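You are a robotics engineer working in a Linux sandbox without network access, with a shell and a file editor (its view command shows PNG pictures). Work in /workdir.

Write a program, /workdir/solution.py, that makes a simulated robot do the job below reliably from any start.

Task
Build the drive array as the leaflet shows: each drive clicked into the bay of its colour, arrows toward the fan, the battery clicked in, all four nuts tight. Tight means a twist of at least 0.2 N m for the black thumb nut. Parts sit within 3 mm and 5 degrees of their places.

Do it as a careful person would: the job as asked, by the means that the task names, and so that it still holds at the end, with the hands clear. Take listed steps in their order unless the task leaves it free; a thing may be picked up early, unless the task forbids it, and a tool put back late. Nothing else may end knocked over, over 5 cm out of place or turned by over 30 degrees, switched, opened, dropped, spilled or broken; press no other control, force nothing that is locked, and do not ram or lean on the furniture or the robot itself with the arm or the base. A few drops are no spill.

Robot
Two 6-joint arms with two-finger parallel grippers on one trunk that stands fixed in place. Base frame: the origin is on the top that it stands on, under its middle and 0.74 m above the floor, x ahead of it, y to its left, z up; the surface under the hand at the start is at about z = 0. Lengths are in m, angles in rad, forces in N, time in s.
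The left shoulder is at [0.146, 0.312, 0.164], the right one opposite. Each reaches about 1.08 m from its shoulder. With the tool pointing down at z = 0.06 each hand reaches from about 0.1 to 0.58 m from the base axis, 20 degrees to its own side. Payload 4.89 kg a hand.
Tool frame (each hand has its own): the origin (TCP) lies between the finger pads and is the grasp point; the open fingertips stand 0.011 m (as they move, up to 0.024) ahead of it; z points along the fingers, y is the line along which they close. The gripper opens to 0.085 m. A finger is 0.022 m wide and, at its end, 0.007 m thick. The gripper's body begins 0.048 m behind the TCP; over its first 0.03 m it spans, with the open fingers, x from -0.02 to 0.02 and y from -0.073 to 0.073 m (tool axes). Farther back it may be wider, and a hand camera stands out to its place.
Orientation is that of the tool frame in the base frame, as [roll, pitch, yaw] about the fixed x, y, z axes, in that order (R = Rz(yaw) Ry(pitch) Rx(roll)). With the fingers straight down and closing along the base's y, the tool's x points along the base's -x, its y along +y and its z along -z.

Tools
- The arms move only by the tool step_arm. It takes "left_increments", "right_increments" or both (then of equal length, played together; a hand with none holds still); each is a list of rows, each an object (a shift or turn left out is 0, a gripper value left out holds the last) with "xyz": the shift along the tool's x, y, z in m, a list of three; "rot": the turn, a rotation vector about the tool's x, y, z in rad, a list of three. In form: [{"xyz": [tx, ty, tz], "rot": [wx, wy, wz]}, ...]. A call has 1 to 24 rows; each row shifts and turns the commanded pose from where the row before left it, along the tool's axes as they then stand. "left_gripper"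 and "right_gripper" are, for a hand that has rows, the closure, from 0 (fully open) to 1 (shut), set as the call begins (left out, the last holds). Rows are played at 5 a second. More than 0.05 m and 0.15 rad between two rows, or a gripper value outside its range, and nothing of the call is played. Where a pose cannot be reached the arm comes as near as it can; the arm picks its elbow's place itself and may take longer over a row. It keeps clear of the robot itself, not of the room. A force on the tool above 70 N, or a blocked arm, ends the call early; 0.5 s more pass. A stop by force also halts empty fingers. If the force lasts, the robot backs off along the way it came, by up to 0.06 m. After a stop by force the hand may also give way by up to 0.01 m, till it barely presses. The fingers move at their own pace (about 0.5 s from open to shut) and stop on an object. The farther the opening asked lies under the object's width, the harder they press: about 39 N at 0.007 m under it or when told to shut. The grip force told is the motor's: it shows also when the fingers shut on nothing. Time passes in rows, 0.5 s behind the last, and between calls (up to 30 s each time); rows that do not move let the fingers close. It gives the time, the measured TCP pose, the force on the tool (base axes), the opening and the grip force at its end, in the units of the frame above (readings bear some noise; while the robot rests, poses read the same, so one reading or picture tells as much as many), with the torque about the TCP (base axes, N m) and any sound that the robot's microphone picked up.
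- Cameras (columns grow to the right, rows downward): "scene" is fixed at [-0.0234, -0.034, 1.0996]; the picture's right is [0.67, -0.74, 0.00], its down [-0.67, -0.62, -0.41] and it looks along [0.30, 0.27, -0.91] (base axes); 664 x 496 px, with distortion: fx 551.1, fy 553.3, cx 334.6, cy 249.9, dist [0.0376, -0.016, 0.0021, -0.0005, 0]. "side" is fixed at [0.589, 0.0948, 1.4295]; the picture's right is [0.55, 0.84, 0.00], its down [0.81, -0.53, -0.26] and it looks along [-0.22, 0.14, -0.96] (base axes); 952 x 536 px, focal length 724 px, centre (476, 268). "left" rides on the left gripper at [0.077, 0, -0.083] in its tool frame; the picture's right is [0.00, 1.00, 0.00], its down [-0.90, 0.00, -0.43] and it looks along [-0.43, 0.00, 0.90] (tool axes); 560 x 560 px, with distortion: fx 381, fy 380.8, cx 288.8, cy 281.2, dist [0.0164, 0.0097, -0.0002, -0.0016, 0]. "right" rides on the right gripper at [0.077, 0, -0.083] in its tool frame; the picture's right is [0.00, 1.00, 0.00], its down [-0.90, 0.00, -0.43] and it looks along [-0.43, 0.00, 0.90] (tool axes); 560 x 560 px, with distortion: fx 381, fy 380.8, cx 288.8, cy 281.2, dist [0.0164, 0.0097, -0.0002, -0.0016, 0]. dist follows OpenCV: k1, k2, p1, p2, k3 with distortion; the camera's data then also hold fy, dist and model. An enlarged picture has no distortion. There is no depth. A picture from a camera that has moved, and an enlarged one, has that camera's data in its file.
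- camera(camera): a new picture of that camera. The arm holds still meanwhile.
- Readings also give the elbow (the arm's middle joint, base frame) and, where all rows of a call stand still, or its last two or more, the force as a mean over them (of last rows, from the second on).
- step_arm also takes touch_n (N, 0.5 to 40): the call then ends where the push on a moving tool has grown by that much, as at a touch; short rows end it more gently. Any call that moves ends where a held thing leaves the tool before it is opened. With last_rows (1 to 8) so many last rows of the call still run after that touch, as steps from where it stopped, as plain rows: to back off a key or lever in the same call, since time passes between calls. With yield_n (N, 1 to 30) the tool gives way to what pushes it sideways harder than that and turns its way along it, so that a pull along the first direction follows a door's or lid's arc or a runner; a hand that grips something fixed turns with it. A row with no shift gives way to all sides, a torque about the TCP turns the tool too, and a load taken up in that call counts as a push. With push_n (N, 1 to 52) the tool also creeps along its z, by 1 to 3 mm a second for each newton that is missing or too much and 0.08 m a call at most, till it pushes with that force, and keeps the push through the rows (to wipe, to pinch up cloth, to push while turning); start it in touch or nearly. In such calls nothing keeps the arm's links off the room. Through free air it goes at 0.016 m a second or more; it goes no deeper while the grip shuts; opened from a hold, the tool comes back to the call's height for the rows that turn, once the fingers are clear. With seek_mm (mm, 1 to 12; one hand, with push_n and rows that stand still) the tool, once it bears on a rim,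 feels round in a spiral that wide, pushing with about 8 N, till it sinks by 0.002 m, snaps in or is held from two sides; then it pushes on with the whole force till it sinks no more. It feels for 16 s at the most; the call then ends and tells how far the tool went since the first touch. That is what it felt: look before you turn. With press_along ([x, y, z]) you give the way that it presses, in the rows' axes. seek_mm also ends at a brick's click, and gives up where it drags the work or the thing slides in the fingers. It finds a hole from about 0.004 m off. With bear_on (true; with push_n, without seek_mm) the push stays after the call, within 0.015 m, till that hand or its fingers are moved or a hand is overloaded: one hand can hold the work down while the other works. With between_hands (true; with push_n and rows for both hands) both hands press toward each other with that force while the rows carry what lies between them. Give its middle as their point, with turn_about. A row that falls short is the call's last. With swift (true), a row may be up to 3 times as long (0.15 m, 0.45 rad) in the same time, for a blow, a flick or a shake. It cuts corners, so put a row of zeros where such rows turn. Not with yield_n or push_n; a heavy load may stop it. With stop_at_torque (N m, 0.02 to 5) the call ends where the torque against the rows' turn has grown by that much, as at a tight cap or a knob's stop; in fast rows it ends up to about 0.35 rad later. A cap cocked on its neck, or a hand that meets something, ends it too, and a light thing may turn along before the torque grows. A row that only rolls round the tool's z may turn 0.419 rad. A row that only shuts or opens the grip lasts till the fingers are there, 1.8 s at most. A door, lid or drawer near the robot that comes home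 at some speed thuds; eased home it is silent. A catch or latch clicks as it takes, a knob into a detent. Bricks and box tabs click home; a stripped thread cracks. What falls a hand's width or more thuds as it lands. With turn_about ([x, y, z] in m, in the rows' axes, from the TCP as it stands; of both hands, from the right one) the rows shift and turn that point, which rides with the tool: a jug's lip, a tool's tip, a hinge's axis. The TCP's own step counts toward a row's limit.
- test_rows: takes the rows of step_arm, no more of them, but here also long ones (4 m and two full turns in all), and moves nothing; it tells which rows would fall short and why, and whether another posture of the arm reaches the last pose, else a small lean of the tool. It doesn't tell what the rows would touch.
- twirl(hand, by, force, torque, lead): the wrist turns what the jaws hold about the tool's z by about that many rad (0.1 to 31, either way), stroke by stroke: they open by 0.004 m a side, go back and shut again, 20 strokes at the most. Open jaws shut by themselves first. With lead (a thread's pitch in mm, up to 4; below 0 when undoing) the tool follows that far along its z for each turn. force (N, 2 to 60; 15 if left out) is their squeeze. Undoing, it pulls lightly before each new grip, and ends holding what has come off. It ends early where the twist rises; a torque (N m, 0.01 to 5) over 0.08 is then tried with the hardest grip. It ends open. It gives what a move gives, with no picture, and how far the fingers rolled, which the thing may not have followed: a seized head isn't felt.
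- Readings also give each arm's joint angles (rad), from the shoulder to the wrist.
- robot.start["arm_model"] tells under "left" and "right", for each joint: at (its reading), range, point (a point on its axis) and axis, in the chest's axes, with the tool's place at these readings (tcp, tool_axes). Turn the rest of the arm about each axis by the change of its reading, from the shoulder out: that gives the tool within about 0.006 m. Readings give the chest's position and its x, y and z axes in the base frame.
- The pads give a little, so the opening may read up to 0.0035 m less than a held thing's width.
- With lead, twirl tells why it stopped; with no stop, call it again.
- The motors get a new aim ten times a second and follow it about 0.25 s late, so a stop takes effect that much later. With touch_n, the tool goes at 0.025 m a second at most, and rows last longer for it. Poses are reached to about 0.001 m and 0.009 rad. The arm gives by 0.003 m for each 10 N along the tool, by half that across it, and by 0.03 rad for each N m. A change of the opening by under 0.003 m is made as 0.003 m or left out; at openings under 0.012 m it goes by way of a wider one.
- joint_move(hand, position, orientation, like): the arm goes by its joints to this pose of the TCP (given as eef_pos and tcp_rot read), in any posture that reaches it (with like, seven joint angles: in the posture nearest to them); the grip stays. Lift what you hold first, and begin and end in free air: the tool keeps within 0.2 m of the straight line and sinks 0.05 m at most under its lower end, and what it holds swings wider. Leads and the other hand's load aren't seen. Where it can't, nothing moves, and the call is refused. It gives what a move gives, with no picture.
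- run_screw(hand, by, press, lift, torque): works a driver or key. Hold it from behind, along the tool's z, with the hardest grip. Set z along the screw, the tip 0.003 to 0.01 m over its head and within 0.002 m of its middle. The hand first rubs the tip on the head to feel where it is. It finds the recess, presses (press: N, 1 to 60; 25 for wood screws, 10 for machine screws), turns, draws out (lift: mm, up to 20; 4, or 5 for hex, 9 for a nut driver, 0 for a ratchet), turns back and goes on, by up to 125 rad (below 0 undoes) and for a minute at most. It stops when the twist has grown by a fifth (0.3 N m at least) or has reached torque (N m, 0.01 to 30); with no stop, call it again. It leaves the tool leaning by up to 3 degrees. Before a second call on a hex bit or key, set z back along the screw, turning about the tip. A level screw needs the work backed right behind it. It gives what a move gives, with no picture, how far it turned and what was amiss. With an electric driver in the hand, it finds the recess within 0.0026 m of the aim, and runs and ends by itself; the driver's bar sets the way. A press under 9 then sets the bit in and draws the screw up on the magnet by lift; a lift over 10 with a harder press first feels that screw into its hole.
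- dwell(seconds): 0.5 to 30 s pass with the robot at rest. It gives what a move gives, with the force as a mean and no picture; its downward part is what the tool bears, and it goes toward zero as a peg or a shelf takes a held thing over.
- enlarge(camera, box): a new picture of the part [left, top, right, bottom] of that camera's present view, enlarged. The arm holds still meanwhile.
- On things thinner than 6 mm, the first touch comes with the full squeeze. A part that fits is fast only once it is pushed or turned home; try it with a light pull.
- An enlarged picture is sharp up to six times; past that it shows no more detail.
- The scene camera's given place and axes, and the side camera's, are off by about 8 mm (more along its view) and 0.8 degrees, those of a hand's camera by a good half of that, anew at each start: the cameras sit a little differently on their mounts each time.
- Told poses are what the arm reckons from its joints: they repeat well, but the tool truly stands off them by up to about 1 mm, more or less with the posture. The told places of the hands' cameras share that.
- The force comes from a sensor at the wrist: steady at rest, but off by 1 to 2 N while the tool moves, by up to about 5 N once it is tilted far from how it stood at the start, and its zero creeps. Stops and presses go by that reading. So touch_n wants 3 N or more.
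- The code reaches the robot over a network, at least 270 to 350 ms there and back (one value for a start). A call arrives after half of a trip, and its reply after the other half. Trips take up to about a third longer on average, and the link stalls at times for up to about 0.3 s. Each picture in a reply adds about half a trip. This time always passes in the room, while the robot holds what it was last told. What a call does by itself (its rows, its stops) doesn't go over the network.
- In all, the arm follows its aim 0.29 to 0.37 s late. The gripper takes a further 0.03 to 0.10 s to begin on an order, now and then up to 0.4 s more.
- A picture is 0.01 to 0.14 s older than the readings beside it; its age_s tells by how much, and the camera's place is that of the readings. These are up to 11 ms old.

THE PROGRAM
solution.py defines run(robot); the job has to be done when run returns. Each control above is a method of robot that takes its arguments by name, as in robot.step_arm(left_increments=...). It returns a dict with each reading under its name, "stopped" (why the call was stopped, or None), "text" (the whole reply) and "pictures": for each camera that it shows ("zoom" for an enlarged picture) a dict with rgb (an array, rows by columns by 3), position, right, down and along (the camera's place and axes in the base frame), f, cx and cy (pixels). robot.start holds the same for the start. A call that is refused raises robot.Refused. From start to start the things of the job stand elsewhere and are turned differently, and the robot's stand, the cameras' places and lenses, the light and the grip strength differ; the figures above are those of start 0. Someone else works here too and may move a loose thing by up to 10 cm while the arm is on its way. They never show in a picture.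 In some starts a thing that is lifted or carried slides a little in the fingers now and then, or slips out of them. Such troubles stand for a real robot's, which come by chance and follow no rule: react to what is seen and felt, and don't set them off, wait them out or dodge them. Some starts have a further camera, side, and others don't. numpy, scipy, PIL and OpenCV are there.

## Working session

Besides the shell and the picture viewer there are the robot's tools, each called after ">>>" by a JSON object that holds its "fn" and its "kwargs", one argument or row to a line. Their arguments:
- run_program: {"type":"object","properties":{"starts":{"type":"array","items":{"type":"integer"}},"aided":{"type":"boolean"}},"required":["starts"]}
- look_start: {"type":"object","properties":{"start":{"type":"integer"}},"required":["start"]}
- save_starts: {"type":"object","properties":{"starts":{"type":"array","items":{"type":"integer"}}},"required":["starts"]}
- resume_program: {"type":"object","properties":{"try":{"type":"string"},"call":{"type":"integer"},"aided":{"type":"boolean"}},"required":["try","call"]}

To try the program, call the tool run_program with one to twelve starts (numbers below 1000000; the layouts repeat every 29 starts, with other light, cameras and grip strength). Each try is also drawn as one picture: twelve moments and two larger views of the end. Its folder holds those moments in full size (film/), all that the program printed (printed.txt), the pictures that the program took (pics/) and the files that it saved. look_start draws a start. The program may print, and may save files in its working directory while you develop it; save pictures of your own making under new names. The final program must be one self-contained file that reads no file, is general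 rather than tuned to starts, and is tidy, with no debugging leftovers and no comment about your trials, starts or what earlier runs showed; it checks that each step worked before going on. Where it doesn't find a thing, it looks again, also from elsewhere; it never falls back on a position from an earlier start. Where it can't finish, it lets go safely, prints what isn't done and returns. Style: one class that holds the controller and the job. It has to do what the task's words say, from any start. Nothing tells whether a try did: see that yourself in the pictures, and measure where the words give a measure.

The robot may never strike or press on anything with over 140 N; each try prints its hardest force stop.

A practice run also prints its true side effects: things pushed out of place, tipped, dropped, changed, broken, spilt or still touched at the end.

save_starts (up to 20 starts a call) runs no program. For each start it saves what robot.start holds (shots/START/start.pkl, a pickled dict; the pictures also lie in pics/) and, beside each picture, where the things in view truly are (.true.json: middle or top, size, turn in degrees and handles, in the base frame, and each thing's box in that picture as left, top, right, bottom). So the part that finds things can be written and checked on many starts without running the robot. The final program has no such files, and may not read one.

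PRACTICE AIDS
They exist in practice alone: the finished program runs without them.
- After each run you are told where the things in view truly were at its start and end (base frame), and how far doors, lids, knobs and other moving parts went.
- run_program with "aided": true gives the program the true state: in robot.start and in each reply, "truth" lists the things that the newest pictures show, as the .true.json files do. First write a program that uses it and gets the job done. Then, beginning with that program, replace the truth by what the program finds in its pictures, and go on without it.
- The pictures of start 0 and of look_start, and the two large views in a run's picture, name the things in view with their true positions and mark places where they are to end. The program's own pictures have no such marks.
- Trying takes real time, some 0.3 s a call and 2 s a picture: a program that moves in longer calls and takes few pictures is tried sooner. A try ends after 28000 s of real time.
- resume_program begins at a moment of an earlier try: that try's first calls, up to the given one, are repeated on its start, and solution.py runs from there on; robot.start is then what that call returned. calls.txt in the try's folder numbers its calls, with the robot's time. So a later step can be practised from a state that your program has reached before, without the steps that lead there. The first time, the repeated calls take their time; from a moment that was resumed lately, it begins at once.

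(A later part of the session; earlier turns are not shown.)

```bash
cd /workdir; cat src/e_job.py src/f_run.py
```

```text
    # ------------------------------------------------------------ handling a part

    def take(self, part, way):
        """Checks from above that the part is still there, and grips it."""
        part.pose, grip = way.source, way.grip
        if not self.travel(backed(part.pose @ grip.pose, self.hover(part)), grip.gap):
            self.shunned.append(part.pose @ grip.pose)
            raise RuntimeError('the hand cannot get over it')
        views, solids = [self.photo(self.surroundings(part, 0.012))], self.solids(part)
        starts = [part.pose @ pose(shift) for shift in ((0, 0, 0), (0.002, 0.002, 0), (-0.002, -0.002, 0), (0.002, -0.002, 0), (-0.002, 0.002, 0))]
        score, T = best_fit(views, SHAPES[part.kind], starts, (0.002, 0.002, 0.001, 0.015, 0.015, 0.05), solids, 0.003)
        if score < 0.5 or (part.kind in DRIVES and T[2, 2] > 0.9 and support(views, SHAPES[part.kind], T @ spin(np.pi), solids) > score):
            part.support = 0
            raise RuntimeError('it is not where it was')
        part.pose, take = T, T @ grip.pose
        self.settle(backed(take, 0.035), (0, 0, 0.02))
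        goal = shifted(self.aim[self.hand], take[:3, 3] - backed(take, 0.035)[:3, 3])
        if not self.glide(goal, stride=0.005, touch_n=5, rest=1):
            self.shunned.append(take)
            if apart(self.tool(), take)[0] > 0.003:
                raise RuntimeError('the fingers met something on their way down')
            self.rise(0.002)
        self.follow([], 0, rest=4)
        if abs(self.opening() - grip.width) > 0.0025:
            self.follow([], grip.gap, rest=3)
            raise RuntimeError('the fingers did not get hold of it')
        nominal = inverse(grip.pose)
        part.in_hand = shifted(nominal, ((inverse(self.tool()) @ T)[:3, 3] - nominal[:3, 3]) * (1, 0, 1))
        part.grip, part.source, self.held, self.heard = grip, T, part, ''

    def lift(self):
        if not self.rise(LIFT, stride=0.007, touch_n=15, rest=0):
            self.release()
            raise RuntimeError('it is stuck')

    def measure(self, points):
        """Finds how the held part sits in the fingers, where it may have slid or sagged; returns the view."""
        part = self.held
        view = self.photo(np.r_[self.surroundings(part, 0.012), points])
        expected = view.tool @ part.in_hand
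        closing = np.abs(expected[:3, :3].T @ view.tool[:3, 1])
        give = np.r_[0.0007 * closing + (0.0007 if part.kind == 'plate' else 0.002) * (1 - closing), 0.008 + 0.03 * closing]
        form, solids = SHAPES[part.kind], self.solids(part)
        pads = view.tool @ pose((0, 0, finger_lead(part.grip.width) - 0.008))
        sagged = [pads @ lean(angle) @ inverse(pads) @ expected for angle in (-0.21, -0.14, -0.07, 0.07, 0.14, 0.21)]
        score, T = best_fit([view], form, [raised(expected, -slide) for slide in np.arange(-1, 6) * 0.0025] + sagged, give, solids, 0.002)
        if score < 0.62:
            chance = np.random.default_rng(0)
            starts = [pads @ pose(chance.normal(0, 0.003, 3) * (1, 0, 1)) @ lean(chance.normal(0, 0.15)) @ inverse(pads) @ raised(expected, -0.004)
                      for _ in range(40)]
            score, T = best_fit([view], form, [T] + starts, 3 * give, solids, 0.003)
        if score > 0.45:
            part.in_hand, part.pose = inverse(view.tool) @ T, T
        return view

    def foot_height(self, part, goal):
        """How high the held part is over its goal."""
        return (self.tool() @ part.in_hand)[2, 3] - goal[2, 3]

    def release(self):
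        gap, self.held = min(self.held.grip.width + 0.007, OPEN), None
        self.follow([], gap, rest=3)

    def set_down(self, goals):
        """Sets the held part down at the first of the goals that the hand can get to, or else where it came from."""
        part = self.held
        goals = [*goals, part.source]
        puts = np.array(goals) @ inverse(part.in_hand)
        room = self.clearance(self.hand, raised(puts, 0.002), min(part.grip.width + 0.007, OPEN), self.obstacles(part))
        for k in [*np.flatnonzero(room[:-1] > -0.002)[:8], -1]:
            if self.travel(raised(puts[k], LIFT)):
                self.measure(np.empty((0, 3)))
                self.glide(raised(goals[k] @ inverse(part.in_hand), 0.012), stride=0.02)
                break
        self.rise(-self.foot_height(part, goals[k]) - 0.008, stride=0.003, touch_n=3.5)
        self.release()
        part.sure = False
        self.glide(backed(self.aim[self.hand], 0.05), stride=0.02)

    def turn_up(self, part):
        """Sets a part that cannot be taken straight to its place down on a free spot: upright, or else with room to turn it."""
        for stances in ([np.eye(4)], lying(part.kind), [lean(np.pi)]):
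            goals = [goal for goal in self.resting_places(part, stances) if goal[2, 2] > 0.9 or self.can_turn(part, goal)]
            if way := self.choose(part, turning_grips(part.kind), goals, 0.015):
                self.take(part, way)
                self.lift()
                self.set_down([goals[way.goal], *goals])
                return True
        return False

    def drag(self, part):
        """Draws a lying part that no grip can reach toward free space, under the shut fingertips."""
        plumb = part.pose[:3, 3] + np.linspace(0.08, 0, 81)[:, None] * UP
        top = plumb[np.argmax(box_gaps(plumb, boxes_of([part])) <= 0)]
        points, crowd, boxes = load_points(part.kind, part.pose), self.crowd(part), self.obstacles(part)
        shifts = sorted(sides_of(ring(0.1, 16), 0)[0], key=lambda shift: -box_gaps(points + shift * [[[0.3]], [[0.6]], [[1]]], crowd).min(1).sum())
        tips = np.array([pose(top) @ spin(yaw) @ DOWN @ lean(tilt) @ pose((0, 0, -finger_lead(0)))
                         for tilt in (0, 0.35, -0.35, 0.6, -0.6) for yaw in np.arange(8) * np.pi / 4])
        for hand, shift in itertools.product(sorted(HANDS, key=lambda hand: hand != self.hand), shifts[:3]):
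            spare = self.clearance(hand, [*tips, *shifted(tips, shift), *raised(tips, 0.03)], 0, boxes).reshape(3, -1).min(0)
            for tip in tips[spare > 0][:12]:
                if self.in_reach(hand, raised(tip, 0.03), 0, [tip, shifted(tip, shift)]) and self.travel(raised(tip, 0.03), 0):
                    self.rise(-0.036, stride=0.003, touch_n=3.5)
                    self.play(rows_along(self.aim[hand], line(self.aim[hand], shifted(self.aim[hand], shift), 0.004)), push_n=4)
                    self.rise(0.05)
                    self.look_again(part)
                    return True
        return False

    def target(self, part, seat, view):
        """Where the part belongs, going by a view from above that place."""
        if part.kind in BAYS or part.kind == 'sleeve':
            self.track_chassis(view)
        if part.kind in ROUND:
            top = self.chassis @ pose((*seat[:2, 3], POST_TOP))
            for span in (1, 5):
                starts = [top @ pose((x, y, 0)) for x, y in itertools.product(np.arange(-span, span + 1) * 0.0015, repeat=2)]
                score, T = best_fit([view], SHAPES['post'], starts, (0.002, 0.002, 0.0003, 0.003, 0.003, 0.01), self.solids(), 0.001)
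                if score > 0.55:
                    self.move_chassis(shifted(self.chassis, (T - top)[:3, 3]))
                if score > 0.55 or part.kind == 'sleeve':
                    break
            else:
                raise RuntimeError('its post is not to be seen')
        return self.chassis @ seat

    def feel_in(self):
        """Lets the hand feel for the opening under the part that it has set on a rim."""
        self.play([{}] * 3, push_n=9, seek_mm=3, press_along=(-self.tool()[2, :3]).tolist())

    def straighten(self, part, goal, depth):
        """Eases a part that has gone in askew a little way back and into line with its place."""
        self.glide(raised(goal @ inverse(part.in_hand), min(self.foot_height(part, goal) + 0.004, depth - 0.005)))

    def rock(self):
        """Wiggles the held plate under a light push, so that no corner stays caught on a post's shoulder."""
        moves = ('rot', (0, 0, 0.009)), ('xyz', (0, 0.001, 0)), ('xyz', (0.001, 0, 0))
        for reach in (1, 2):
            self.play([{key: [times * reach * value for value in move]} for key, move in moves for times in (1, 0, -2, 0, 1, 0, 0)], push_n=5)

    def enter(self, part, seat, depth):
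        """Lines the held part up with its bay or post and lowers it till it is surely in."""
        kind, foot = part.kind, pose((0, 0, -SIZES[part.kind][2] / 2))
        rim = depth - (0.002 if kind == 'nut' else 0.0035)
        for attempt in range(5):
            over = raised(self.chassis @ seat @ inverse(part.in_hand), depth + (0.04 if kind in ROUND else 0.02))
            if not (self.glide(over) if attempt else self.travel(over)):
                raise RuntimeError('the hand cannot get to its place')
            mouth = raised(self.chassis @ seat @ foot, depth)
            view = self.measure(box_points(mouth, (0.03, 0.03, 0.02) if kind == 'nut' else (0.13, 0.11, 0.01)))
            if kind == 'nut' and (slant(part.in_hand) > 0.06 or abs(part.in_hand[0, 3]) > 0.0025):
                raise RuntimeError('it sits askew in the fingers')
            goal = self.target(part, seat, view)
            self.settle(raised(goal @ inverse(part.in_hand), depth + 0.006), (part.in_hand @ foot)[:3, 3])
            self.rise(-0.015, stride=0.002, touch_n=4)
            if self.foot_height(part, goal) > rim and attempt >= (2 if kind in BAYS else 0 if kind == 'nut' else 1):
                self.feel_in()
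                if kind in BAYS and self.foot_height(part, goal) < rim:
                    self.straighten(part, goal, depth)
            if self.foot_height(part, goal) < rim and np.linalg.norm((part.pose - goal)[:2, 3]) < 0.005:
                return
            self.rise(max(depth - self.foot_height(part, goal), 0) + 0.012, rest=0)
        raise RuntimeError('it does not go in')

    def offset(self, part):
        """Looks at a part that has been let go in its place, and tells how it stands off that."""
        frame = self.surroundings(part, 0.045 if part.kind in BAYS or part.kind == 'sleeve' else 0.015)
        views = self.views_round(part.pose[:3, 3], 0.33, frame) if part.kind == 'plate' else [self.photo(frame)]
        if part.kind in BAYS or part.kind == 'sleeve':
            self.track_chassis(views[0])
        home = self.chassis @ part.seat
        twists = (0, 0.17, 0.35) if part.kind == 'nut' else (0,)
        starts = [raised(home, height) @ spin(twist) for height in (0, 0.003, 0.006, 0.01) for twist in twists]
        give = (0.0015, 0.0015, 0.003, 0.02, 0.02, 0.2 if part.kind == 'nut' else 0.02)
        score, T = best_fit(views, SHAPES[part.kind], starts, give, self.solids(part), 0.002)
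        if score < 0.5:
            raise RuntimeError('it is not to be seen in its place')
        part.pose = T
        return inverse(home) @ T

    def press(self, part):
        """Presses a part in its bay home from above with the shut fingers."""
        top = apply(part.pose, (0, 0, SIZES[part.kind][2] / 2))
        self.glide(shifted(self.aim[self.hand], top + 0.03 * UP - apply(self.aim[self.hand], (0, 0, finger_lead(0)))), gap=0, rest=4)
        self.rise(-0.043, stride=0.003, touch_n=32 if part.kind in CLICKING else 12, rest=3)
        self.rise(0.05, gap=part.grip.gap)

    def push_home(self, part):
        """Pushes the entered part down, lets it go, and checks that it has clicked and sits in its place."""
        clicks, goal = part.kind in CLICKING, self.chassis @ part.seat
        for _ in range(4):
            self.rise(-self.foot_height(part, goal) - (0.011 if clicks else 0.002), stride=0.004, touch_n=30 if clicks else 12, rest=3)
            if self.foot_height(part, goal) < 0.008:
                break
            if part.kind not in BAYS:
                self.feel_in()
        if part.kind == 'plate':
            self.rock()
        self.rise(self.tool()[2, 3] - self.aim[self.hand][2, 3] + 0.0005, rest=1)
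        self.release()
        self.rise(0.06)
        for pressed in range(3):
            if is_home(part.kind, self.offset(part)) and (pressed == 2 or not clicks or 'snap' in self.heard):
                return
            if pressed == 2 or part.kind not in BAYS:
                raise RuntimeError('it does not sit in its place')
            self.press(part)

    def tighten(self, part):
        """Runs the entered nut down its post and tightens it."""
        self.held, arm = None, self.arms[self.hand]
        for _ in range(4):
            self.note(self.robot.twirl(hand=self.hand, by=25, lead=PITCH_MM, torque=NUT_TORQUE))
            self.aim[self.hand], tight = self.tool(), 'rose to the torque' in self.now['text']
            roll = posture_for(arm, self.tool())[5]
            self.glide(raised(self.tool(), 0.02) @ spin(np.clip(roll, arm.low[5] + 0.1, arm.high[5] - 0.1) - roll), gap=0.04)
            if is_home('nut', self.offset(part)) and tight:
                self.rise(0.04)
                return
            upright = pose(part.pose[:3, 3]) @ spin(heading(self.tool() @ DOWN))
            self.settle(upright @ DOWN @ pose((0, 0, 0.004 - finger_lead(0.026))), (0, 0, 0.02))
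        raise RuntimeError('it does not get tight')

    def install(self, part):
        """Takes a part to its place and returns True, or sets it down better for the next attempt."""
        seats, depth = self.seats(part)
        begun = [seat for seat in seats if is_entered(part.kind, inverse(self.chassis @ seat) @ part.pose, depth)]
        way = self.choose(part, seating_grips(part.kind), [self.chassis @ seat for seat in begun or seats], depth)
        if way is None:
            firm = {'nut': True, 'plate': part.pose[2, 2] > 0}.get(part.kind, slant(part.pose) > 0.3)
            if self.turn_up(part) or (firm and self.drag(part)):
                return False
            raise RuntimeError('no grip on it is in reach')
        seat = (begun or seats)[way.goal]
        if part.kind == 'plate' and not begun and self.travel(raised(self.chassis @ seat @ way.grip.pose, 0.15), OPEN):
            self.track_chassis(self.photo(box_points(self.chassis @ pose((0, 0, 0.05)), (0.15, 0.29, 0.1))))
        self.take(part, way)
        if not begun:
            self.lift()
            self.enter(part, seat, depth)
        elif part.kind not in ROUND:
            self.straighten(part, self.chassis @ seat, depth)
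        part.seat = seat
        if part.kind == 'nut':
            self.tighten(part)
        else:
            self.push_home(part)
        part.pose = self.chassis @ seat
        return True

    def recover(self, part):
        """Frees the hand after a mishap and finds out where the part is now."""
        self.forget(part)
        self.parts.append(part)
        part.seat = None
        if self.held:
            with contextlib.suppress(RuntimeError):
                self.rise(0.02)
                self.set_down(self.resting_places(part, [np.eye(4)]))
                return
        self.glide(backed(self.aim[self.hand], 0.04), stride=0.02)
        if not (part.support and self.inspect(part)):
            self.look_again(part)

    # ------------------------------------------------------------ the job

    def prepare(self):
        for self.hand in HANDS:
            self.withdraw()
        self.change_hands()
        self.find_chassis()
        self.unseen = 0.135
        self.calibrate()
        self.scan(*self.survey(), dict.fromkeys(sum(STEPS, ())))
        self.unseen = -1
        self.change_hands()
        self.calibrate()

    def do_step(self, kinds):
        """Installs the parts of one step of the leaflet; one that keeps giving trouble waits till after the others."""
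        waiting, mishaps = list(kinds), 0
        for _ in range(3 * len(kinds) + 12):
            part = self.find(waiting[0])
            if part is None:
                raise RuntimeError(f'no loose part is to be found for: {waiting[0]}')
            try:
                if self.install(part):
                    waiting, mishaps = waiting[1:], 0
            except self.troubles as trouble:
                print(f'{part.kind}: {trouble}')
                self.recover(part)
                mishaps += 1
                if mishaps % 3 == 0:
                    waiting.append(waiting.pop(0))
            if not waiting:
                return
        raise RuntimeError('too many attempts have failed')

    def work(self):
        try:
            self.prepare()
            for kinds in STEPS:
                self.do_step(kinds)
            print('The drive array is built.')
        except self.troubles as trouble:
            missing = list(sum(STEPS, ()))
            for part in self.parts:
                if part.seat is not None:
                    missing.remove(part.kind)
            print(f'Stopped: {trouble}. Not done: {", ".join(missing)}.')
        if self.held:
            self.set_down([])
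        self.rise(0.08)


def run(robot):
    DriveArrayJob(robot).work()
```

```bash
cd /workdir; cat src/c_motion.py
```

```text
class DriveArrayJob:
    """The controller for both arms, and the job that they do. A step that goes wrong raises RuntimeError and is tried anew."""

    def __init__(self, robot):
        self.robot = robot
        self.troubles = (RuntimeError, ValueError, cv2.error, robot.Refused)
        self.now = robot.start
        chest = np.array(self.now['chest position'])
        self.arms = {hand: read_arm(self.now['arm_model'][hand], chest) for hand in HANDS}
        self.aim = {hand: snapped(self.tool(hand)) for hand in HANDS}
        self.lens = {hand: self.now['pictures'][hand] for hand in HANDS}
        self.mount = {hand: inverse(self.tool(hand)) @ told_pose(self.lens[hand]) for hand in HANDS}
        self.correction = {hand: np.eye(4) for hand in HANDS}
        self.hand = HANDS[0]
        self.bench = None  # the frame on the table under the chassis, as it first stood
        self.chassis = None
        self.unseen = 0.2  # below this height there may be things that have not been looked at
        self.parts = []
        self.decoys = []  # sightings that a close look did not bear out
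        self.shunned = []  # tool poses at which a grip came to nothing
        self.trail = []  # where the working hand has set out from
        self.held = None
        self.heard = ''

    # ------------------------------------------------------------ moving

    def tool(self, hand=None):
        hand = hand or self.hand
        return pose(self.now[hand + '_eef_pos'], Rotation.from_euler('xyz', self.now[hand + '_tcp_rot']).as_rotvec())

    def opening(self):
        return self.now[self.hand + '_finger_gap']

    def note(self, reply):
        """Takes in a move's reply, and raises if the held part has left the fingers."""
        self.now = reply
        self.heard += ' '.join(text for text in reply['text'].split('\n') if text.startswith('heard'))
        if self.held:
            self.held.pose = self.tool() @ self.held.in_hand
            if self.opening() < self.held.grip.width - 0.004:
                self.held.support, self.held, self.aim[self.hand] = 0, None, self.tool()
                raise RuntimeError('it slipped out of the fingers')

    def follow(self, poses, gap=None, rest=2, **options):
        """Plays the poses and then some still rows. False if a touch or the arm's limits ended it early."""
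        hand = self.hand
        poses = list(poses) or [self.aim[hand]]
        poses += [poses[-1]] * rest
        if gap is not None:
            options[hand + '_gripper'] = float(np.clip(1 - gap / OPEN, 0, 1))
        for first in range(0, len(poses), 24):
            start, chunk = self.aim[hand], poses[first:first + 24]
            reply = self.robot.step_arm(**{hand + '_increments': rows_along(start, chunk)}, **options)
            self.aim[hand] = chunk[-1]
            self.note(reply)
            if 'as much as was asked' in self.now['text']:
                way = unit(chunk[-1][:3, 3] - start[:3, 3])
                self.aim[hand] = shifted(chunk[-1], way * dot(way, self.tool()[:3, 3] - chunk[-1][:3, 3]))
                return False
            if self.now['stopped'] or 'out of reach' in self.now['text']:
                self.play([{}, {}])
                return False
        shift, turn = apart(self.tool(), self.aim[hand])
        if rest and np.linalg.norm(self.now[hand + '_force']) < 6 and (shift > 0.004 or turn > 0.025):
            self.aim[hand] = snapped(self.tool())
            return shift < 0.012
        return True

    def play(self, rows, **options):
        """Plays rows whose end the robot decides, and goes on from there."""
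        self.note(self.robot.step_arm(**{self.hand + '_increments': rows}, **options))
        self.aim[self.hand] = self.tool()

    def glide(self, goal, stride=0.045, **options):
        return self.follow(line(self.aim[self.hand], goal, stride), **options)

    def rise(self, height, **options):
        return self.glide(raised(self.aim[self.hand], height), **options)

    def settle(self, goal, point=(0, 0, 0)):
        """Brings a point of the tool to where it would be at the goal, as exactly as the arm can be aimed."""
        for _ in range(3):
            lag = inverse(self.aim[self.hand]) @ self.tool()
            wanted, aims = goal @ inverse(lag), []
            for roll, pitch in itertools.product(np.radians([0, -0.5, 0.5]), repeat=2):
                turned = snapped(wanted @ pose(rotvec=(roll, pitch, 0)))
                aims.append(snapped(shifted(turned, apply(goal, point) - apply(turned @ lag, point))))
            errors = [np.hypot(np.linalg.norm((apply(T, point) - apply(goal, point)) * (1, 1, 0.3)), 0.02 * apart(T, goal)[1])
                      for T in [aim @ lag for aim in aims] + [self.tool()]]
            if errors[-1] < min(errors[:-1]) + 0.00015:
                return
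            if not self.glide(aims[np.argmin(errors[:-1])], stride=0.02):
                raise RuntimeError('the hand cannot get to its place')

    def fixtures(self):
        """The boxes of the drive rack, the fan holder and the chassis' body."""
        stands = slab((-0.037, 0.062), (0.159, 0.321), 0.022), slab((0.097, 0.2), (-0.275, -0.17), 0.023)
        return [(self.bench @ T, size) for T, size in stands] + [(self.chassis @ pose((0, 0, -CHASSIS[2] / 2)), CHASSIS)]

    def floors(self):
        """The boxes of the table, the kit's board and the board next to it."""
        boards = slab((-0.072, 0.217), (-0.34, 0.34), BOARD_TOP), slab((-0.072, 0.217), (-1.1, -0.367), BOARD_TOP)
        return [(pose((0.3, 0, -0.1)), (2, 3, 0.2))] + [(self.bench @ T, size) for T, size in boards]

    def standing(self, without=None):
        """The boxes of all that stands on the floors: camera pole, other work, wall, leaflet, pegs, posts and parts."""
        boxes = [slab((-0.12, 0.05), (-0.045, 0.045), 0.075), slab((-0.26, -0.08), (-0.04, 0.04), 1.2), (pose((-0.12, 0.01, 0.87)), (0.14,) * 3)]
        if self.bench is None:
            return boxes
        room = [slab((-0.072, 0.217), (-1.1, -0.56), 0.06), slab((0.25, 0.46), (-0.95, -0.05), 0.03), slab((0.44, 0.64), (-1.5, 1.5), 1.5),
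                (pose((0.36, 0.19, 0.11), (0, 0.54, 0)), (0.08, 0.45, 0.31))]
        room += [(pose((x, y, 0)), (0.006, 0.006, 0.06)) for x in (-0.0325, 0.0325) for y in (-0.19, -0.245)]
        boxes += [(self.bench @ T, size) for T, size in room] + self.fixtures()
        boxes += [(self.chassis @ pose((x, y, POST_TOP / 2)), (0.006, 0.006, POST_TOP)) for x, y in POSTS]
        return boxes + boxes_of([part for part in self.parts if part is not without and part.support > 0.55])

    def obstacles(self, without=None):
        return self.standing(without) + (self.floors() if self.bench is not None else [])

    def parked(self, hand):
        """The posture in which an arm is folded back out of the other's way."""
        return np.array([-0.9 if hand == 'left' else 0.9, -0.3, 0.65, 0, np.pi / 2, 0])

    def clearance(self, hand, poses, gap, boxes, load=None):
        """For each tool pose, by how much the arm clears the boxes and the robot, beyond the margins it needs."""
        arm, other = self.arms[hand], HANDS[hand == HANDS[0]]
        q = posture_for(arm, np.array(poses))
        spare = np.full(len(q), -1.0)
        with np.errstate(invalid='ignore'):
            inside = np.all((q > arm.low) & (q < arm.high), axis=1)
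        if not inside.any():
            return spare
        T, capsules = skeleton(arm, q[inside])
        balls = hand_balls(gap)
        gripper, radii = apply(T, balls[:, :3]), balls[:, 3]
        links, link_radii = capsule_balls(capsules[1:])
        wrist, wrist_radii = capsule_balls(capsules[3:])
        resting = posture_for(self.arms[other], self.aim[other]) if hand == self.hand else self.parked(other)
        idle, neighbour = skeleton(self.arms[other], resting)
        neighbour.append((apply(idle, [(0.02, 0, -0.12)])[0], apply(idle, [(0, 0, -0.03)])[0], 0.1))
        body = neighbour + capsules[:2]
        gaps = [box_gaps(gripper, boxes) - radii - np.where(radii > 0.01, 0.005, 0.001), box_gaps(links, boxes) - link_radii - 0.005,
                capsule_gaps(gripper, body) - radii - 0.012, capsule_gaps(wrist, body) - wrist_radii - 0.012,
                capsule_gaps(links, neighbour) - link_radii - 0.012, gripper[..., 2] - radii - self.unseen]
        if load is not None:
            load = apply(T, load)
            gaps += [box_gaps(load, boxes) - 0.009, capsule_gaps(load, body) - 0.005]
        spare[inside] = np.concatenate(gaps, axis=1).min(1)
        return spare

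    def route(self, hand, start, goal, gap, boxes, load=None):
        """Poses that lead up from the start, over and down to the goal; None if there is no clear way."""
        arm, ends = self.arms[hand], []
        for T in (start, goal):
            column = column_over(arm, T)
            bare = self.clearance(hand, column, gap, boxes)
            reached = np.minimum.accumulate(bare) >= (min(0, bare[0]) - 0.003 if T is start else -0.002)
            loaded = self.clearance(hand, column, gap, boxes, load)
            if T is start:
                hemmed = np.clip(loaded[reached].max(), -0.02, 0)
            ends.append([column[:k + 1] for k in np.flatnonzero(reached & (loaded >= (hemmed if T is start else 0)))])
        pairs = sorted(itertools.product(*ends), key=lambda pair: pair[0][-1][2, 3] + pair[1][-1][2, 3])
        for margin, (up, down) in itertools.product((0.012, 0), pairs):
            qa, qb = posture_for(arm, np.array([up[-1], down[-1]]))
            over = sweep(arm, qa, qb)
            close = skeleton(arm, np.linspace(qa, qb, 3 * len(over) + 2))[0]
            gone, left = (np.minimum(1, np.linalg.norm(close[:, :3, 3] - T[:3, 3], axis=1) / 0.08) for T in (up[-1], down[-1]))
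            if np.all(self.clearance(hand, close, gap, boxes, load) >= margin * np.minimum(gone, left) + hemmed * (1 - gone) - 1e-4):
                return through(up) + up[-1:] + over + down[-1:] + through(down[::-1])
        return None

    def reachable(self, poses):
        """Asks the robot whether it would follow these poses from where it is."""
        picked = [poses[k] for k in np.unique(np.linspace(len(poses) - 1, 0, 24).round().astype(int))]
        reply = self.robot.test_rows(**{self.hand + '_increments': rows_along(self.aim[self.hand], picked)})
        return 'fall short' not in reply['text']

    def travel(self, goal, gap=None):
        """Takes the hand, with what it holds, to a pose by a clear way. False if there is none."""
        load = load_points(self.held.kind, self.held.in_hand) if self.held else None
        poses = self.route(self.hand, self.aim[self.hand], snapped(goal), gap or self.opening(), self.obstacles(self.held), load)
        if poses is None or not self.reachable(poses):
            return False
        self.trail.append(self.aim[self.hand])
        return self.follow(poses, gap)

    def withdraw(self):
        """Raises the hand from where it starts and draws it back from the wall."""
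        x, _, z = self.aim[self.hand][:3, 3]
        self.rise(0.42 - z, rest=0)
        self.glide(shifted(self.aim[self.hand], (min(0, 0.48 - x), 0, 0.06)), rest=0)

    def use(self, hand):
        """Makes this the working hand, with the other arm folded back, if need be by the way that it came."""
        if hand != self.hand:
            folded = skeleton(self.arms[self.hand], self.parked(self.hand))[0][0]
            if not (self.travel(folded) or any(self.travel(T) and self.travel(folded) for T in self.trail[:-6:-1])):
                raise RuntimeError(f'the {self.hand} arm finds no way to fold back')
            self.hand, self.trail = hand, []

    def change_hands(self):
        self.use(HANDS[self.hand == HANDS[0]])

    # ------------------------------------------------------------ choosing how to take a part, and where to

    def seats(self, part):
        """The free poses, in the chassis frame, that count as a part's place, and how deep it goes in there."""
        kind, height, sleeve = part.kind, SIZES[part.kind][2], SIZES['sleeve'][2]
        if kind in BAYS:
            return [pose((0, BAYS[kind], height / 2 - BAY_DEPTH)) @ spin(yaw) for yaw in (0, np.pi)[:1 if kind in DRIVES else 2]], BAY_DEPTH
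        if kind == 'plate':
            return [pose((0, 0, sleeve + height / 2)) @ spin(yaw) for yaw in (0, np.pi)], POST_TOP - sleeve
        floor = 0 if kind == 'sleeve' else sleeve + SIZES['plate'][2]
        others = [(inverse(self.chassis) @ other.pose)[:2, 3] for other in self.parts if other.kind == kind and other.sure and other is not part]
        free = [post for post in POSTS if all(np.linalg.norm(spot - post) > 0.012 for spot in others)]
        return [pose((*post, floor + height / 2)) @ spin(yaw) for post in free for yaw in np.arange(8) * np.pi / 4], POST_TOP - floor

    def crowd(self, part):
        """The boxes that a loose part should keep away from: what stands, what may be a nut, and the arms' feet."""
        doubts = boxes_of(other for other in self.parts + self.decoys if other is not part and other.kind == 'nut')
        return self.standing(part) + doubts + [(pose(arm.base), (0.4, 0.4, 1)) for arm in self.arms.values()]

    def resting_places(self, part, stances):
        """Poses in which a part may be set down on a free, flat spot."""
        spots = [(x, y, 0) for x in (-0.13, -0.17) for y in np.arange(-0.28, 0.1, 0.02)]
        spots = apply(self.bench, spots + [(x, y, BOARD_TOP) for x in (0.125, 0.15) for y in np.arange(-0.12, 0.29, 0.02)])
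        crowd = self.crowd(part)
        best = distinct([(min(free, 0.07) - 0.02 * np.linalg.norm(spot - part.pose[:3, 3]), pose(spot))
                         for free, spot in zip(box_gaps(spots + 0.01 * UP, crowd), spots) if free > 0.024], 0.06)
        places = [raised(spot, np.abs(stance[2, :3]) @ SIZES[part.kind] / 2 + 0.002) @ spin(yaw) @ stance
                  for _, spot in best[:5] for stance in stances for yaw in np.arange(8) * np.pi / 4]
        return [T for T in places if box_gaps(load_points(part.kind, T), crowd).min() > 0.01 and
                box_gaps(load_points(part.kind, T), self.floors()).min() > 0]

    def can_turn(self, part, T):
        """Whether a hand could take a part that lay at T in a grip that is good for a quarter turn toward upright."""
        grips = [grip for grip in turning_grips(part.kind, (-45, 45) if T[2, 2] > -0.5 else (-150, 150)) if (T @ grip.pose)[2, 2] < -0.4]
        takes = T @ np.array([grip.pose for grip in grips])
        return any(self.clearance(hand, [*takes, *backed(takes, 0.05)], grips[0].gap, self.obstacles(part)).reshape(2, -1).min(0).max() > 0
                   for hand in HANDS)

    def ways(self, part, grips, goals, depth):
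        """Yields ways to take the part to one of the goals, clear by the robot's model, the simplest first."""
        boxes, sources, ways = self.obstacles(part), np.array(alike(part.kind, part.pose)), []
        for hand, grip in itertools.product(HANDS, grips if goals else []):
            takes, puts = sources @ grip.pose, np.array(goals) @ grip.pose
            if takes[:, 2, 2].min() > -0.4 or puts[:, 2, 2].min() > -0.4:
                continue
            spare = self.clearance(hand, [*takes, *backed(takes, 0.02), *backed(takes, self.hover(part))], grip.gap, boxes).reshape(3, -1).min(0)
            if spare.max() < 0:
                continue
            spare = np.minimum(spare, self.clearance(hand, takes, grip.width, boxes))
            room = self.clearance(hand, [*puts, *raised(puts, depth + 0.02)], min(grip.width + 0.007, OPEN), boxes).reshape(2, -1).min(0)
            costs = []
            for poses, free in ((takes, spare), (puts, room)):
                elbow, roll = posture_for(self.arms[hand], poses).T[[2, 5]]
                costs.append((np.where(free < 0, np.inf, 0.5 * np.arccos(-poses[:, 2, 2].clip(-1, 1)) + 0.03 * np.abs(roll) +
                                       20 * np.maximum(0, 0.008 - free) + 2 * np.maximum(0, 0.75 - elbow)), roll))
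            again = [sum(np.less(apart(take, old), (0.0025, 0.1)).all() for old in self.shunned) for take in takes]
            cost = (costs[0][0] + again)[:, None] + costs[1][0] + 0.05 * np.abs(costs[0][1][:, None] - costs[1][1])
            for i, k in zip(*np.unravel_index(np.argsort(cost, axis=None)[:3], cost.shape)):
                if np.isfinite(cost[i, k]):
                    ways.append(Record(cost=cost[i, k] + grip.cost + 0.3 * (hand != self.hand), hand=hand, grip=grip, source=sources[i], goal=k))
        unlike = {}
        for way in sorted(ways, key=lambda way: way.cost):
            unlike.setdefault((way.hand, way.goal, *np.round(5 * (way.source @ way.grip.pose)[:3, :3].ravel())), way)
        for way in list(unlike.values())[:30]:
            take, put = way.source @ way.grip.pose, goals[way.goal] @ way.grip.pose
            carry = self.route(way.hand, raised(take, LIFT), raised(put, depth + 0.02), way.grip.width, boxes,
                               load_points(part.kind, inverse(way.grip.pose)))
            if carry is not None:
                way.path = [take, *carry, put]
                yield way

    def hover(self, part):
        """How far from its grip the hand stops for a last look at a part."""
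        return 0.19 if part.kind == 'plate' else 0.05

    def in_reach(self, hand, start, gap, poses):
        """Makes the hand ready, and tells whether the robot itself finds that it gets to the start and on through the poses."""
        self.use(hand)
        approach = self.route(hand, self.aim[hand], start, gap, self.obstacles())
        return approach is not None and self.reachable(approach + poses[:1]) and self.reachable(approach[::3] + poses)

    def choose(self, part, grips, goals, depth):
        """The simplest way that is in reach, with its hand made ready; None if there is none."""
        ways = itertools.islice(self.ways(part, grips, goals, depth), 12)
        return next((way for way in ways if self.in_reach(way.hand, backed(way.path[0], self.hover(part)), way.grip.gap, way.path)), None)
```

```bash
cd /workdir; cat src/d_look.py src/dev_log.py
```

```text
    # ------------------------------------------------------------ looking

    def viewpoint(self, point, distance, yaw, tilt):
        """The tool pose from which the camera sees a point, clear of the fingers; tilt 0 looks straight down."""
        mount = self.mount[self.hand]
        turned = spin(yaw) @ DOWN @ lean(np.arcsin(-mount[0, 2]) - tilt)
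        return shifted(turned, point - apply(turned @ mount, unit(np.array([0, -0.15, 1])) * distance))

    def facing(self, point):
        return np.arctan2(*(point - self.arms[self.hand].base)[1::-1])

    def go_and_see(self, viewpoints):
        """Takes the camera to the first of the viewpoints that it can get to."""
        spare = self.clearance(self.hand, viewpoints, OPEN, self.obstacles())
        return any(self.travel(viewpoints[k], OPEN) for k in np.flatnonzero(spare > 0.004)[:6])

    def photo(self, points=None):
        """A view from the working hand's camera, enlarged round the points if any are given."""
        hand, lens = self.hand, self.lens[self.hand]
        extent = np.array(lens['rgb'].shape[1::-1])
        middle, half = extent / 2, extent.min() / 2
        if points is not None:
            seen = apply(inverse(self.tool() @ self.mount[hand] @ self.correction[hand]), points)
            pixels = np.clip(lens['f'] * seen[:, :2] / np.maximum(seen[:, 2:], 0.01) + (lens['cx'], lens['cy']), 0, extent)
            half = np.clip(np.ptp(pixels, axis=0).max() / 2, half / 5, half)
            middle = np.clip((pixels.min(0) + pixels.max(0)) / 2, half, extent - half)
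        picture = self.robot.enlarge(camera=hand, box=[int(side) for side in (*(middle - half), *(middle + half))])['pictures']['zoom']
        tool, balls = told_pose(picture) @ inverse(self.mount[hand]), hand_balls(self.opening())[3:]
        covers = [np.c_[apply(tool, balls[:, :3]), balls[:, 3]]]
        for side, arm in self.arms.items():
            centres, radii = capsule_balls(skeleton(arm, posture_for(arm, self.aim[side]))[1][:2])
            covers.append(np.c_[centres[0], radii * 0.8])
        view = make_view(picture, self.correction[hand], np.concatenate(covers))
        view.tool = tool
        return view

    def surroundings(self, part, margin):
        return np.concatenate([box_points(T, np.add(size, 2 * margin)) for T, size in part_boxes(part.kind, part.pose)])

    def solids(self, without=None):
        """What may hide a part from the camera."""
        known = boxes_of(part for part in self.parts if part is not without and part.sure)
        return [box_solid(*box) for box in self.fixtures() + known]

    def find_chassis(self):
        """Looks along the table for the chassis' colour labels."""
        for distance, y in itertools.product((0.42, 0.5), (0.2, 0.05, 0.35, -0.1, -0.25)):
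            point = np.array([0.26, y, DECK])
            if self.go_and_see([self.viewpoint(point, distance, self.facing(point), tilt) for tilt in (0.15, 0.35)]):
                if found := find_labels(self.photo()):
                    self.chassis, self.bench = found[0], raised(found[0], -DECK)
                    return
        raise RuntimeError('the chassis is not to be seen')

    def calibrate(self):
        """Finds how the camera truly sits on the hand, from views with the labels in different parts of the picture."""
        labels = apply(self.chassis, [(x, y, 0) for x in (-0.07, 0.07) for y in (-0.045, 0.095)])
        stations = [(-1.5, 0.3, 0.3, 0), (-0.8, 0.15, 0.34, 0.11), (0, 0.55, 0.3, 0), (0, 0.15, 0.34, -0.11),
                    (0.8, 0.3, 0.38, 0.12), (1.5, 0.1, 0.28, 0), (1.2, 0.15, 0.34, -0.11)]
        views = []
        for extra in (0, 0.05):
            for turn, tilt, distance, aside in stations:
                yaw = self.facing(labels.mean(0)) + turn + 6 * extra
                point = labels.mean(0) + apply(spin(yaw), (0, aside, 0))
                if self.go_and_see([self.viewpoint(point, distance + extra + back, yaw, t) for back in (0, 0.06) for t in (tilt, 0.45, 0.1)]):
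                    views.append(self.photo(labels))
            fit = fit_mount(views)
            if fit and fit[2] < 0.0005:
                self.correction[self.hand], self.chassis, self.bench = fit[0], levelled(fit[1], DECK), levelled(fit[1], 0)
                return
        raise RuntimeError(f'the {self.hand} camera gets no good views of the chassis')

    def track_chassis(self, view):
        """Brings the chassis' pose up to date from a view; it is not fixed to the board."""
        solids = [box_solid(*box) for box in boxes_of(self.parts)]
        give = (0.002, 0.002, 0.0007, 0.003, 0.003, 0.01)
        score, T = best_fit([view], SHAPES['chassis'], [self.chassis], give, solids, 0.002)
        if score < 0.55:
            starts = [self.chassis @ pose((x, y, 0)) for x, y in itertools.product((-0.005, 0, 0.005), repeat=2)]
            score, T = best_fit([view], SHAPES['chassis'], starts, give, solids, 0.004)
        if score > 0.5:
            self.move_chassis(T)

    def move_chassis(self, T):
        self.chassis = levelled(T, DECK)
        for part in self.parts:
            if part.seat is not None and part is not self.held:
                part.pose = self.chassis @ part.seat

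    def survey(self):
        """Views of the whole table."""
        views = []
        for x, y in [(0.13, y) for y in (0.27, 0.09, -0.09, -0.27, -0.42)] + [(-0.1, y) for y in (-0.42, -0.27, -0.09, 0.09, 0.27)]:
            point = apply(self.bench, (x, y, 0))
            if self.go_and_see([self.viewpoint(point, 0.45, self.facing(point) + turn, tilt) for tilt in (0.1, 0.3, 0.5, 0.7, -0.15)
                                for turn in (0, 1.57, -1.57, 2.6)]):
                views.append(self.photo())
        return views, np.array([self.bench[:2, 3] - (0.36, 0.55), self.bench[:2, 3] + (0.33, 0.43)])

    def views_round(self, point, distance, frame):
        """Views of a point from three sides, enlarged round the frame's points; the other hand helps out where it has to."""
        views = []
        for _ in HANDS:
            side = np.copysign(1, posture_for(self.arms[self.hand], self.aim[self.hand])[5])
            for turn in side * np.array([-1.6, 0, 1.6, 2.6, -2.6]):
                if len(views) < 3 and self.go_and_see([self.viewpoint(point, distance + back, self.facing(point) + turn + extra, tilt)
                                                       for back in (0, 0.07, 0.14) for tilt in (0.5, 0.25, 0.7) for extra in (0, 0.5, -0.5)]):
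                    views.append(self.photo(frame))
            if len(views) >= 2:
                break
            self.change_hands()
        return views

    def end_view(self, part):
        """A low view of one end of a lying part, if the camera can get there."""
        ends = [(apply(part.pose, end * UP * SIZES[part.kind][2] / 2), np.arctan2(*-end * part.pose[1::-1, 2])) for end in (1, -1)]
        viewpoints = [self.viewpoint(point, 0.28, yaw + turn, tilt) for tilt in (0.85, 0.65) for turn in (0, 0.5, -0.5) for point, yaw in ends]
        return [self.photo(self.surroundings(part, 0.02))] if self.go_and_see(viewpoints) else []

    def is_possible(self, kind, T, without=None):
        """Whether a part could lie at T: neither up in the air nor inside a floor or a known part."""
        points = apply(T, SHAPES[kind].edges[:, :3])
        known = self.floors() + boxes_of(part for part in self.parts if part is not without and part.sure)
        known += self.fixtures() if kind == 'sleeve' and slant(T) > 1 else []
        return points[:, 2].min() < DECK + POST_TOP + 0.01 and box_gaps(points, known).min() > -0.005

    def is_new(self, kind, T):
        """Whether a sighting is clear of the chassis, the parts already known and the decoys."""
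        known = self.fixtures()[-1:] + boxes_of(self.parts) + [(decoy.pose, (0.02,) * 3) for decoy in self.decoys if decoy.kind == kind]
        return box_gaps(np.array([(*T[:2, 3], max(T[2, 3], BOARD_TOP))]), known)[0] > 0.004

    def sightings(self, views, area, kind, wanted, solids):
        """Loose parts of a kind that the views show, as (support, pose), the likeliest first."""
        if kind == 'nut':
            found = nut_guesses(views, area, (0, BOARD_TOP), 12)
            for plate in (part for part in self.parts if part.kind == 'plate' and part.seat is not None):
                above = nut_guesses(views, area, (plate.pose[2, 3] + 0.0015,), 8)
                found = [(score, T) for score, T in found if np.any(np.abs(apply(inverse(plate.pose), T[:3, 3])[:2]) > (0.07, 0.14))]
                found += [(score, T) for score, T in above if np.all(np.abs(apply(inverse(plate.pose), T[:3, 3])[:2]) < (0.065, 0.135))]
            found = [(score - 0.25 * (apply(inverse(self.bench), T[:3, 3])[1] < -0.38), T) for score, T in found if score > 0.3]
            return [(score, T) for score, T in distinct(found, 0.015) if self.is_new(kind, T)][:wanted + 3]
        for anyhow in (False, True):
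            found = [(score, T) for score, T in find_parts(views, area, kind, solids, anyhow)
                     if score > 0.45 and self.is_new(kind, T) and self.is_possible(kind, T)][:wanted]
            if len(found) == wanted and all(score > 0.57 for score, _ in found):
                break
        return found

    def scan(self, views, area, kinds):
        """Enters the loose parts of these kinds that the views show, in place of those that were thought to be in the area."""
        for kind in kinds:
            self.parts = [part for part in self.parts if part.kind != kind or part.seat is not None or
                          not np.all((part.pose[:2, 3] > area[0]) & (part.pose[:2, 3] < area[1]))]
            wanted = sum(STEPS, ()).count(kind) - sum(part.kind == kind and part.sure for part in self.parts)
            for score, T in self.sightings(views, area, kind, max(wanted, 1), self.solids()) if views else []:
                self.parts.append(Record(kind=kind, pose=T, seat=None, support=score, sure=kind != 'nut' and score > 0.57 and slant(T) < 0.06))

    def inspect(self, part):
        """Looks closely at a part that may lie any way up. False if it is not there."""
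        centre, nut = part.pose[:3, 3], part.kind == 'nut'
        views = self.views_round(centre, 0.2 if nut else 0.3, self.surroundings(part, 0.02))
        if not views:
            return False
        solids = self.solids(part)
        if nut:
            score, T = fit_nut(views, part.pose, solids)
        else:
            give = (0.005, 0.005, 0.005, 0.1, 0.1, 0.1)
            found = [best_fit(views, SHAPES[part.kind], [part.pose], give, solids, 0.004)]
            if found[0][0] < 0.75:
                found += find_parts(views, square(centre, 0.09), part.kind, solids, True)
            score, T = max(((score * self.is_possible(part.kind, T, part), T) for score, T in found), key=lambda fit: fit[0])
        part.support, part.sure = score, score > (0.68 if nut else 0.6)
        if part.sure:
            part.pose = T
            if part.kind in DRIVES and slant(T) > 0.9:
                views += self.end_view(part)
            part.pose = right_way(views, part.kind, T, solids)
        return part.sure

    def forget(self, part):
        self.parts = [other for other in self.parts if other is not part]

    def look_again(self, part):
        """Looks for a part round the place where it was last known to be."""
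        centre = part.pose[:3, 3] * (1, 1, 0)
        self.forget(part)
        self.scan(self.views_round(centre, 0.4, None), square(centre, 0.16 if part.kind == 'nut' else 0.25), [part.kind])

    def find(self, kind):
        """A loose part of this kind whose pose is known; searches ever more widely for one."""
        for search in range(4):
            if search > 1:
                self.change_hands()
                self.decoys = self.decoys if search == 2 else []
            if search:
                self.scan(*self.survey(), [kind])
            for part in sorted((part for part in self.parts if part.kind == kind and part.seat is None), key=lambda part: part.support < 0.62):
                if part.sure or self.inspect(part):
                    return part
                self.forget(part)
                self.decoys.append(part)
        return None


import pickle, time, traceback, builtins
LOG = open('log.txt', 'w')
def log(*a): builtins.print(*a, file=LOG, flush=True)
def print(*a):
    log('PRINT', *a); builtins.print(*a)
    import sys
    if sys.exc_info()[0] not in (None, RuntimeError, TimeoutError): log(traceback.format_exc()); builtins.print('ODD', sys.exc_info()[0])
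def fmt(v, k=1, d=1): return '[' + ' '.join('%.*f' % (d, x * k) for x in v) + ']'
def ftp(T): return fmt(T[:3, 3], 1000) + ' y%.1f t%.1f' % (np.degrees(heading(T)), np.degrees(np.arccos(np.clip(T[2, 2], -1, 1))))
STACK = []; CAP = 2500
class Spy:
    def __init__(s, robot):
        s.r = robot; s.start = robot.start; s.Refused = robot.Refused; s.n = 0; s.job = None; s.index = []; s.clock = 0
    def __getattr__(s, name):
        def call(**k):
            j = s.job; h = j.hand
            if s.clock > CAP: raise TimeoutError('dev cap')
            r = getattr(s.r, name)(**k); s.n += 1
            if name in ('camera', 'enlarge'):
                s.index.append(dict(n=s.n, name=name, tag='/'.join(STACK), hand=h, tool=j.tool(), gap=j.opening(), truth=r.get('truth'), correction=j.correction[h], chassis=j.chassis, bench=j.bench, decoys=list(j.decoys), aim=dict(j.aim),
                                    parts=[{a: b for a, b in vars(p).items() if a != 'grip'} for p in j.parts], held=[p is j.held for p in j.parts]))
                log(s.n, 'pic', '/'.join(STACK[1:]), k.get('box'))
            elif name == 'test_rows':
                if 'fall short' in r['text']: log(s.n, 'TEST', r['text'][:260].replace('\n', '|'))
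            else:
                ex = [l for l in r['text'].split('\n') if not l.startswith(('left_', 'right_', 'chest', 'clock', 'left joints', 'right joints', 'head pan'))]
                ex = ' | '.join(ex + ['OFF %.0f' % (1000 * apart(j.tool(), j.aim[h])[0])] * int(apart(j.tool(), j.aim[h])[0] > 0.004)).replace('the force on the tool changed by as much as was asked; the commanded pose now lies on the row\'s line, as far along as the tool got', 'TOUCH')
                o = ' '.join(f'{a}={np.round(b, 2)}' for a, b in k.items() if not a.endswith('increments') and a not in ('hand', 'press_along'))
                s.clock = r['clock']
                log(s.n, name[:4], h[0].upper(), '%.0fs' % r['clock'], fmt(r[h + '_eef_pos'], 1000), fmt(np.array(r[h + '_tcp_rot']) % (2 * np.pi) - [np.pi, 0, 0] - 2 * np.pi * (np.array(r[h + '_tcp_rot']) < 0) * [0, 1, 1], 57.296),
                    'F', fmt(r.get(h + '_mean force', r[h + '_force'])), 'g%.1f' % (r[h + '_finger_gap'] * 1000), o.replace(h + '_gripper', 'c'), ex)
            return r
        return call
    def save(s): pickle.dump(s.index, open('index.pkl', 'wb'))
def trace(name):
    f = getattr(DriveArrayJob, name)
    def g(self, *a, **k):
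        kind = next((getattr(x, 'kind', x) for x in a if isinstance(x, (str, Record))), '')
        STACK.append(name + (' ' + kind if isinstance(kind, str) and kind else ''))
        if name in ('drag', 'install', 'turn_up', 'recover', 'inspect'): log('=====', name, kind, ftp(a[0].pose)); self.robot.save()
        try:
            r = f(self, *a, **k)
        finally:
            STACK.pop()
        if name == 'choose': log('WAY', r and '%s cost %.2f gap %.0f grip %s take %s put %s' % (r.hand, r.cost, r.grip.gap * 1000, ftp(r.grip.pose @ DOWN), ftp(r.path[0] @ DOWN), ftp(r.path[-1] @ DOWN)))
        if name == 'measure': log('INHAND', ftp(self.held.in_hand), 'moved', fmt((self.held.in_hand - inverse(self.held.grip.pose))[:3, 3], 1000))
        if name == 'offset': log('OFFSET', r is not None and ftp(r))
        if name == 'target': log('GOAL', ftp(r))
        if name == 'sightings': log('SIGHT', kind, '; '.join('%.2f %s' % (s, ftp(T)) for s, T in r))
        if name == 'inspect': log('INSPECT', r, ftp(a[0].pose))
        if name == 'calibrate': log('CAL', fmt(np.concatenate(step_between(np.eye(4), self.correction[self.hand])), 1000), ftp(self.chassis))
        return r
    setattr(DriveArrayJob, name, g)
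for n in 'drag prepare calibrate survey find_chassis sightings inspect look_again install turn_up recover choose take measure set_down target enter offset press push_home tighten track_chassis'.split(): trace(n)
_best = best_fit
def best_fit(views, form, starts, *a):
    r = _best(views, form, starts, *a)
    if STACK and STACK[-1].split()[0] in ('take', 'measure', 'target', 'offset', 'track_chassis'):
        log('  fit', STACK[-1], next(k for k in SHAPES if SHAPES[k] is form), '%.2f' % r[0], ftp(r[1]), 'from first start', fmt((r[1] - starts[0])[:3, 3], 1000))
    return r
_nut = fit_nut
def fit_nut(*a):
    r = _nut(*a); log('  fit nut %.2f' % r[0], len(a[0]), 'views'); return r
def run(robot):
    spy = Spy(robot); j = DriveArrayJob(spy); spy.job = j
    try:
        j.work()
        if CHECK:
            out = []
            for p in [p for p in j.parts if p.kind == 'nut' and p.seat is not None]:
                for k in (0, 1.57, -1.57, 3.14):
                    over = pose(p.pose[:3, 3]) @ spin(j.facing(p.pose[:3, 3]) + k) @ DOWN @ pose((0, 0, 0.004 - finger_lead(0.026)))
                    if j.travel(raised(over, 0.02), 0.04):
                        j.offset(p); j.settle(shifted(over, p.pose[:3, 3] - apply(over, (0, 0, finger_lead(0.026) - 0.004))), (0, 0, 0.02))
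                        j.note(spy.twirl(hand=j.hand, by=2, lead=1.0, torque=0.22)); j.aim[j.hand] = j.tool(); j.rise(0.05, gap=0.04)
                        break
    except TimeoutError: print('CAP')
    except Exception: log(traceback.format_exc()); print('EXC', traceback.format_exc()[-400:])
    spy.save(); log('cpu', time.process_time(), 'clock', spy.clock)
```

```bash
cd /workdir; ls runs | sed 's/_start.*//' | uniq -c; ls runs/024_start150 | head; for r in runs/024_start*; do echo $r; grep -A1 "fit offset plate" $r/log.txt | cut -c1-200 | head -4; done
```

```text
      1 003
      1 004
      1 005
      4 006
      1 007
     12 008
      3 009
      3 010
      1 011
      1 012
     12 013
      1 014
     12 015
     12 016
      1 018
      1 019
      1 020
     12 021
     12 022
     12 024
calls.txt
film
film.png
index.pkl
log.txt
pics
printed.txt
solution.py
runs/024_start145
  fit offset plate plate 0.72 [277.4 241.1 132.0] y-0.0 t0.3 from first start [-0.6 0.5 -0.5]
OFFSET [-0.6 0.5 -0.5] y0.0 t0.3
runs/024_start146
  fit offset plate plate 0.71 [226.4 92.4 133.4] y-0.2 t0.3 from first start [-0.2 0.4 0.9]
OFFSET [-0.2 0.4 0.9] y-0.2 t0.3
runs/024_start147
  fit offset plate plate 0.66 [230.0 89.7 133.3] y0.0 t0.2 from first start [1.1 0.5 0.8]
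OFFSET [1.1 0.5 0.8] y0.0 t0.2
runs/024_start148
  fit offset plate plate 0.74 [278.3 90.8 132.6] y-0.0 t0.2 from first start [-0.0 0.2 0.1]
OFFSET [-0.0 0.2 0.1] y-0.1 t0.2
runs/024_start149
  fit offset plate plate 0.71 [230.5 89.9 132.8] y-0.0 t0.2 from first start [0.4 -0.2 0.3]
OFFSET [0.4 -0.2 0.3] y-0.0 t0.2
runs/024_start150
  fit offset plate plate 0.69 [279.9 237.9 132.6] y-0.1 t0.6 from first start [0.5 -0.7 0.1]
OFFSET [0.5 -0.7 0.1] y-0.1 t0.6
--
  fit offset plate plate 0.70 [280.0 238.2 132.6] y-0.1 t0.6 from first start [0.6 -0.4 0.1]
runs/024_start151
  fit offset plate plate 0.70 [227.7 91.7 133.0] y-0.1 t0.2 from first start [0.2 0.2 0.5]
OFFSET [0.2 0.2 0.5] y-0.1 t0.2
runs/024_start153
  fit offset plate plate 0.72 [226.2 90.5 133.5] y-0.1 t0.1 from first start [-0.2 0.8 1.0]
OFFSET [-0.2 0.8 1.0] y-0.2 t0.1
runs/024_start160
  fit offset plate plate 0.72 [230.6 139.3 132.8] y-0.0 t0.2 from first start [1.1 -0.1 0.3]
OFFSET [1.1 -0.1 0.3] y-0.0 t0.2
runs/024_start169
  fit offset plate plate 0.71 [226.7 92.1 133.4] y-0.2 t0.2 from first start [-0.1 0.8 0.9]
OFFSET [-0.1 0.8 0.9] y-0.3 t0.2
runs/024_start171
  fit offset plate plate 0.69 [277.1 240.2 133.0] y-0.1 t0.2 from first start [-0.3 0.3 0.5]
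OFFSET [-0.3 0.3 0.5] y-0.1 t0.2
runs/024_start172
  fit offset plate plate 0.70 [226.6 90.1 133.3] y-0.3 t0.0 from first start [-0.1 0.4 0.8]
OFFSET [-0.1 0.4 0.8] y-0.3 t0.0
```

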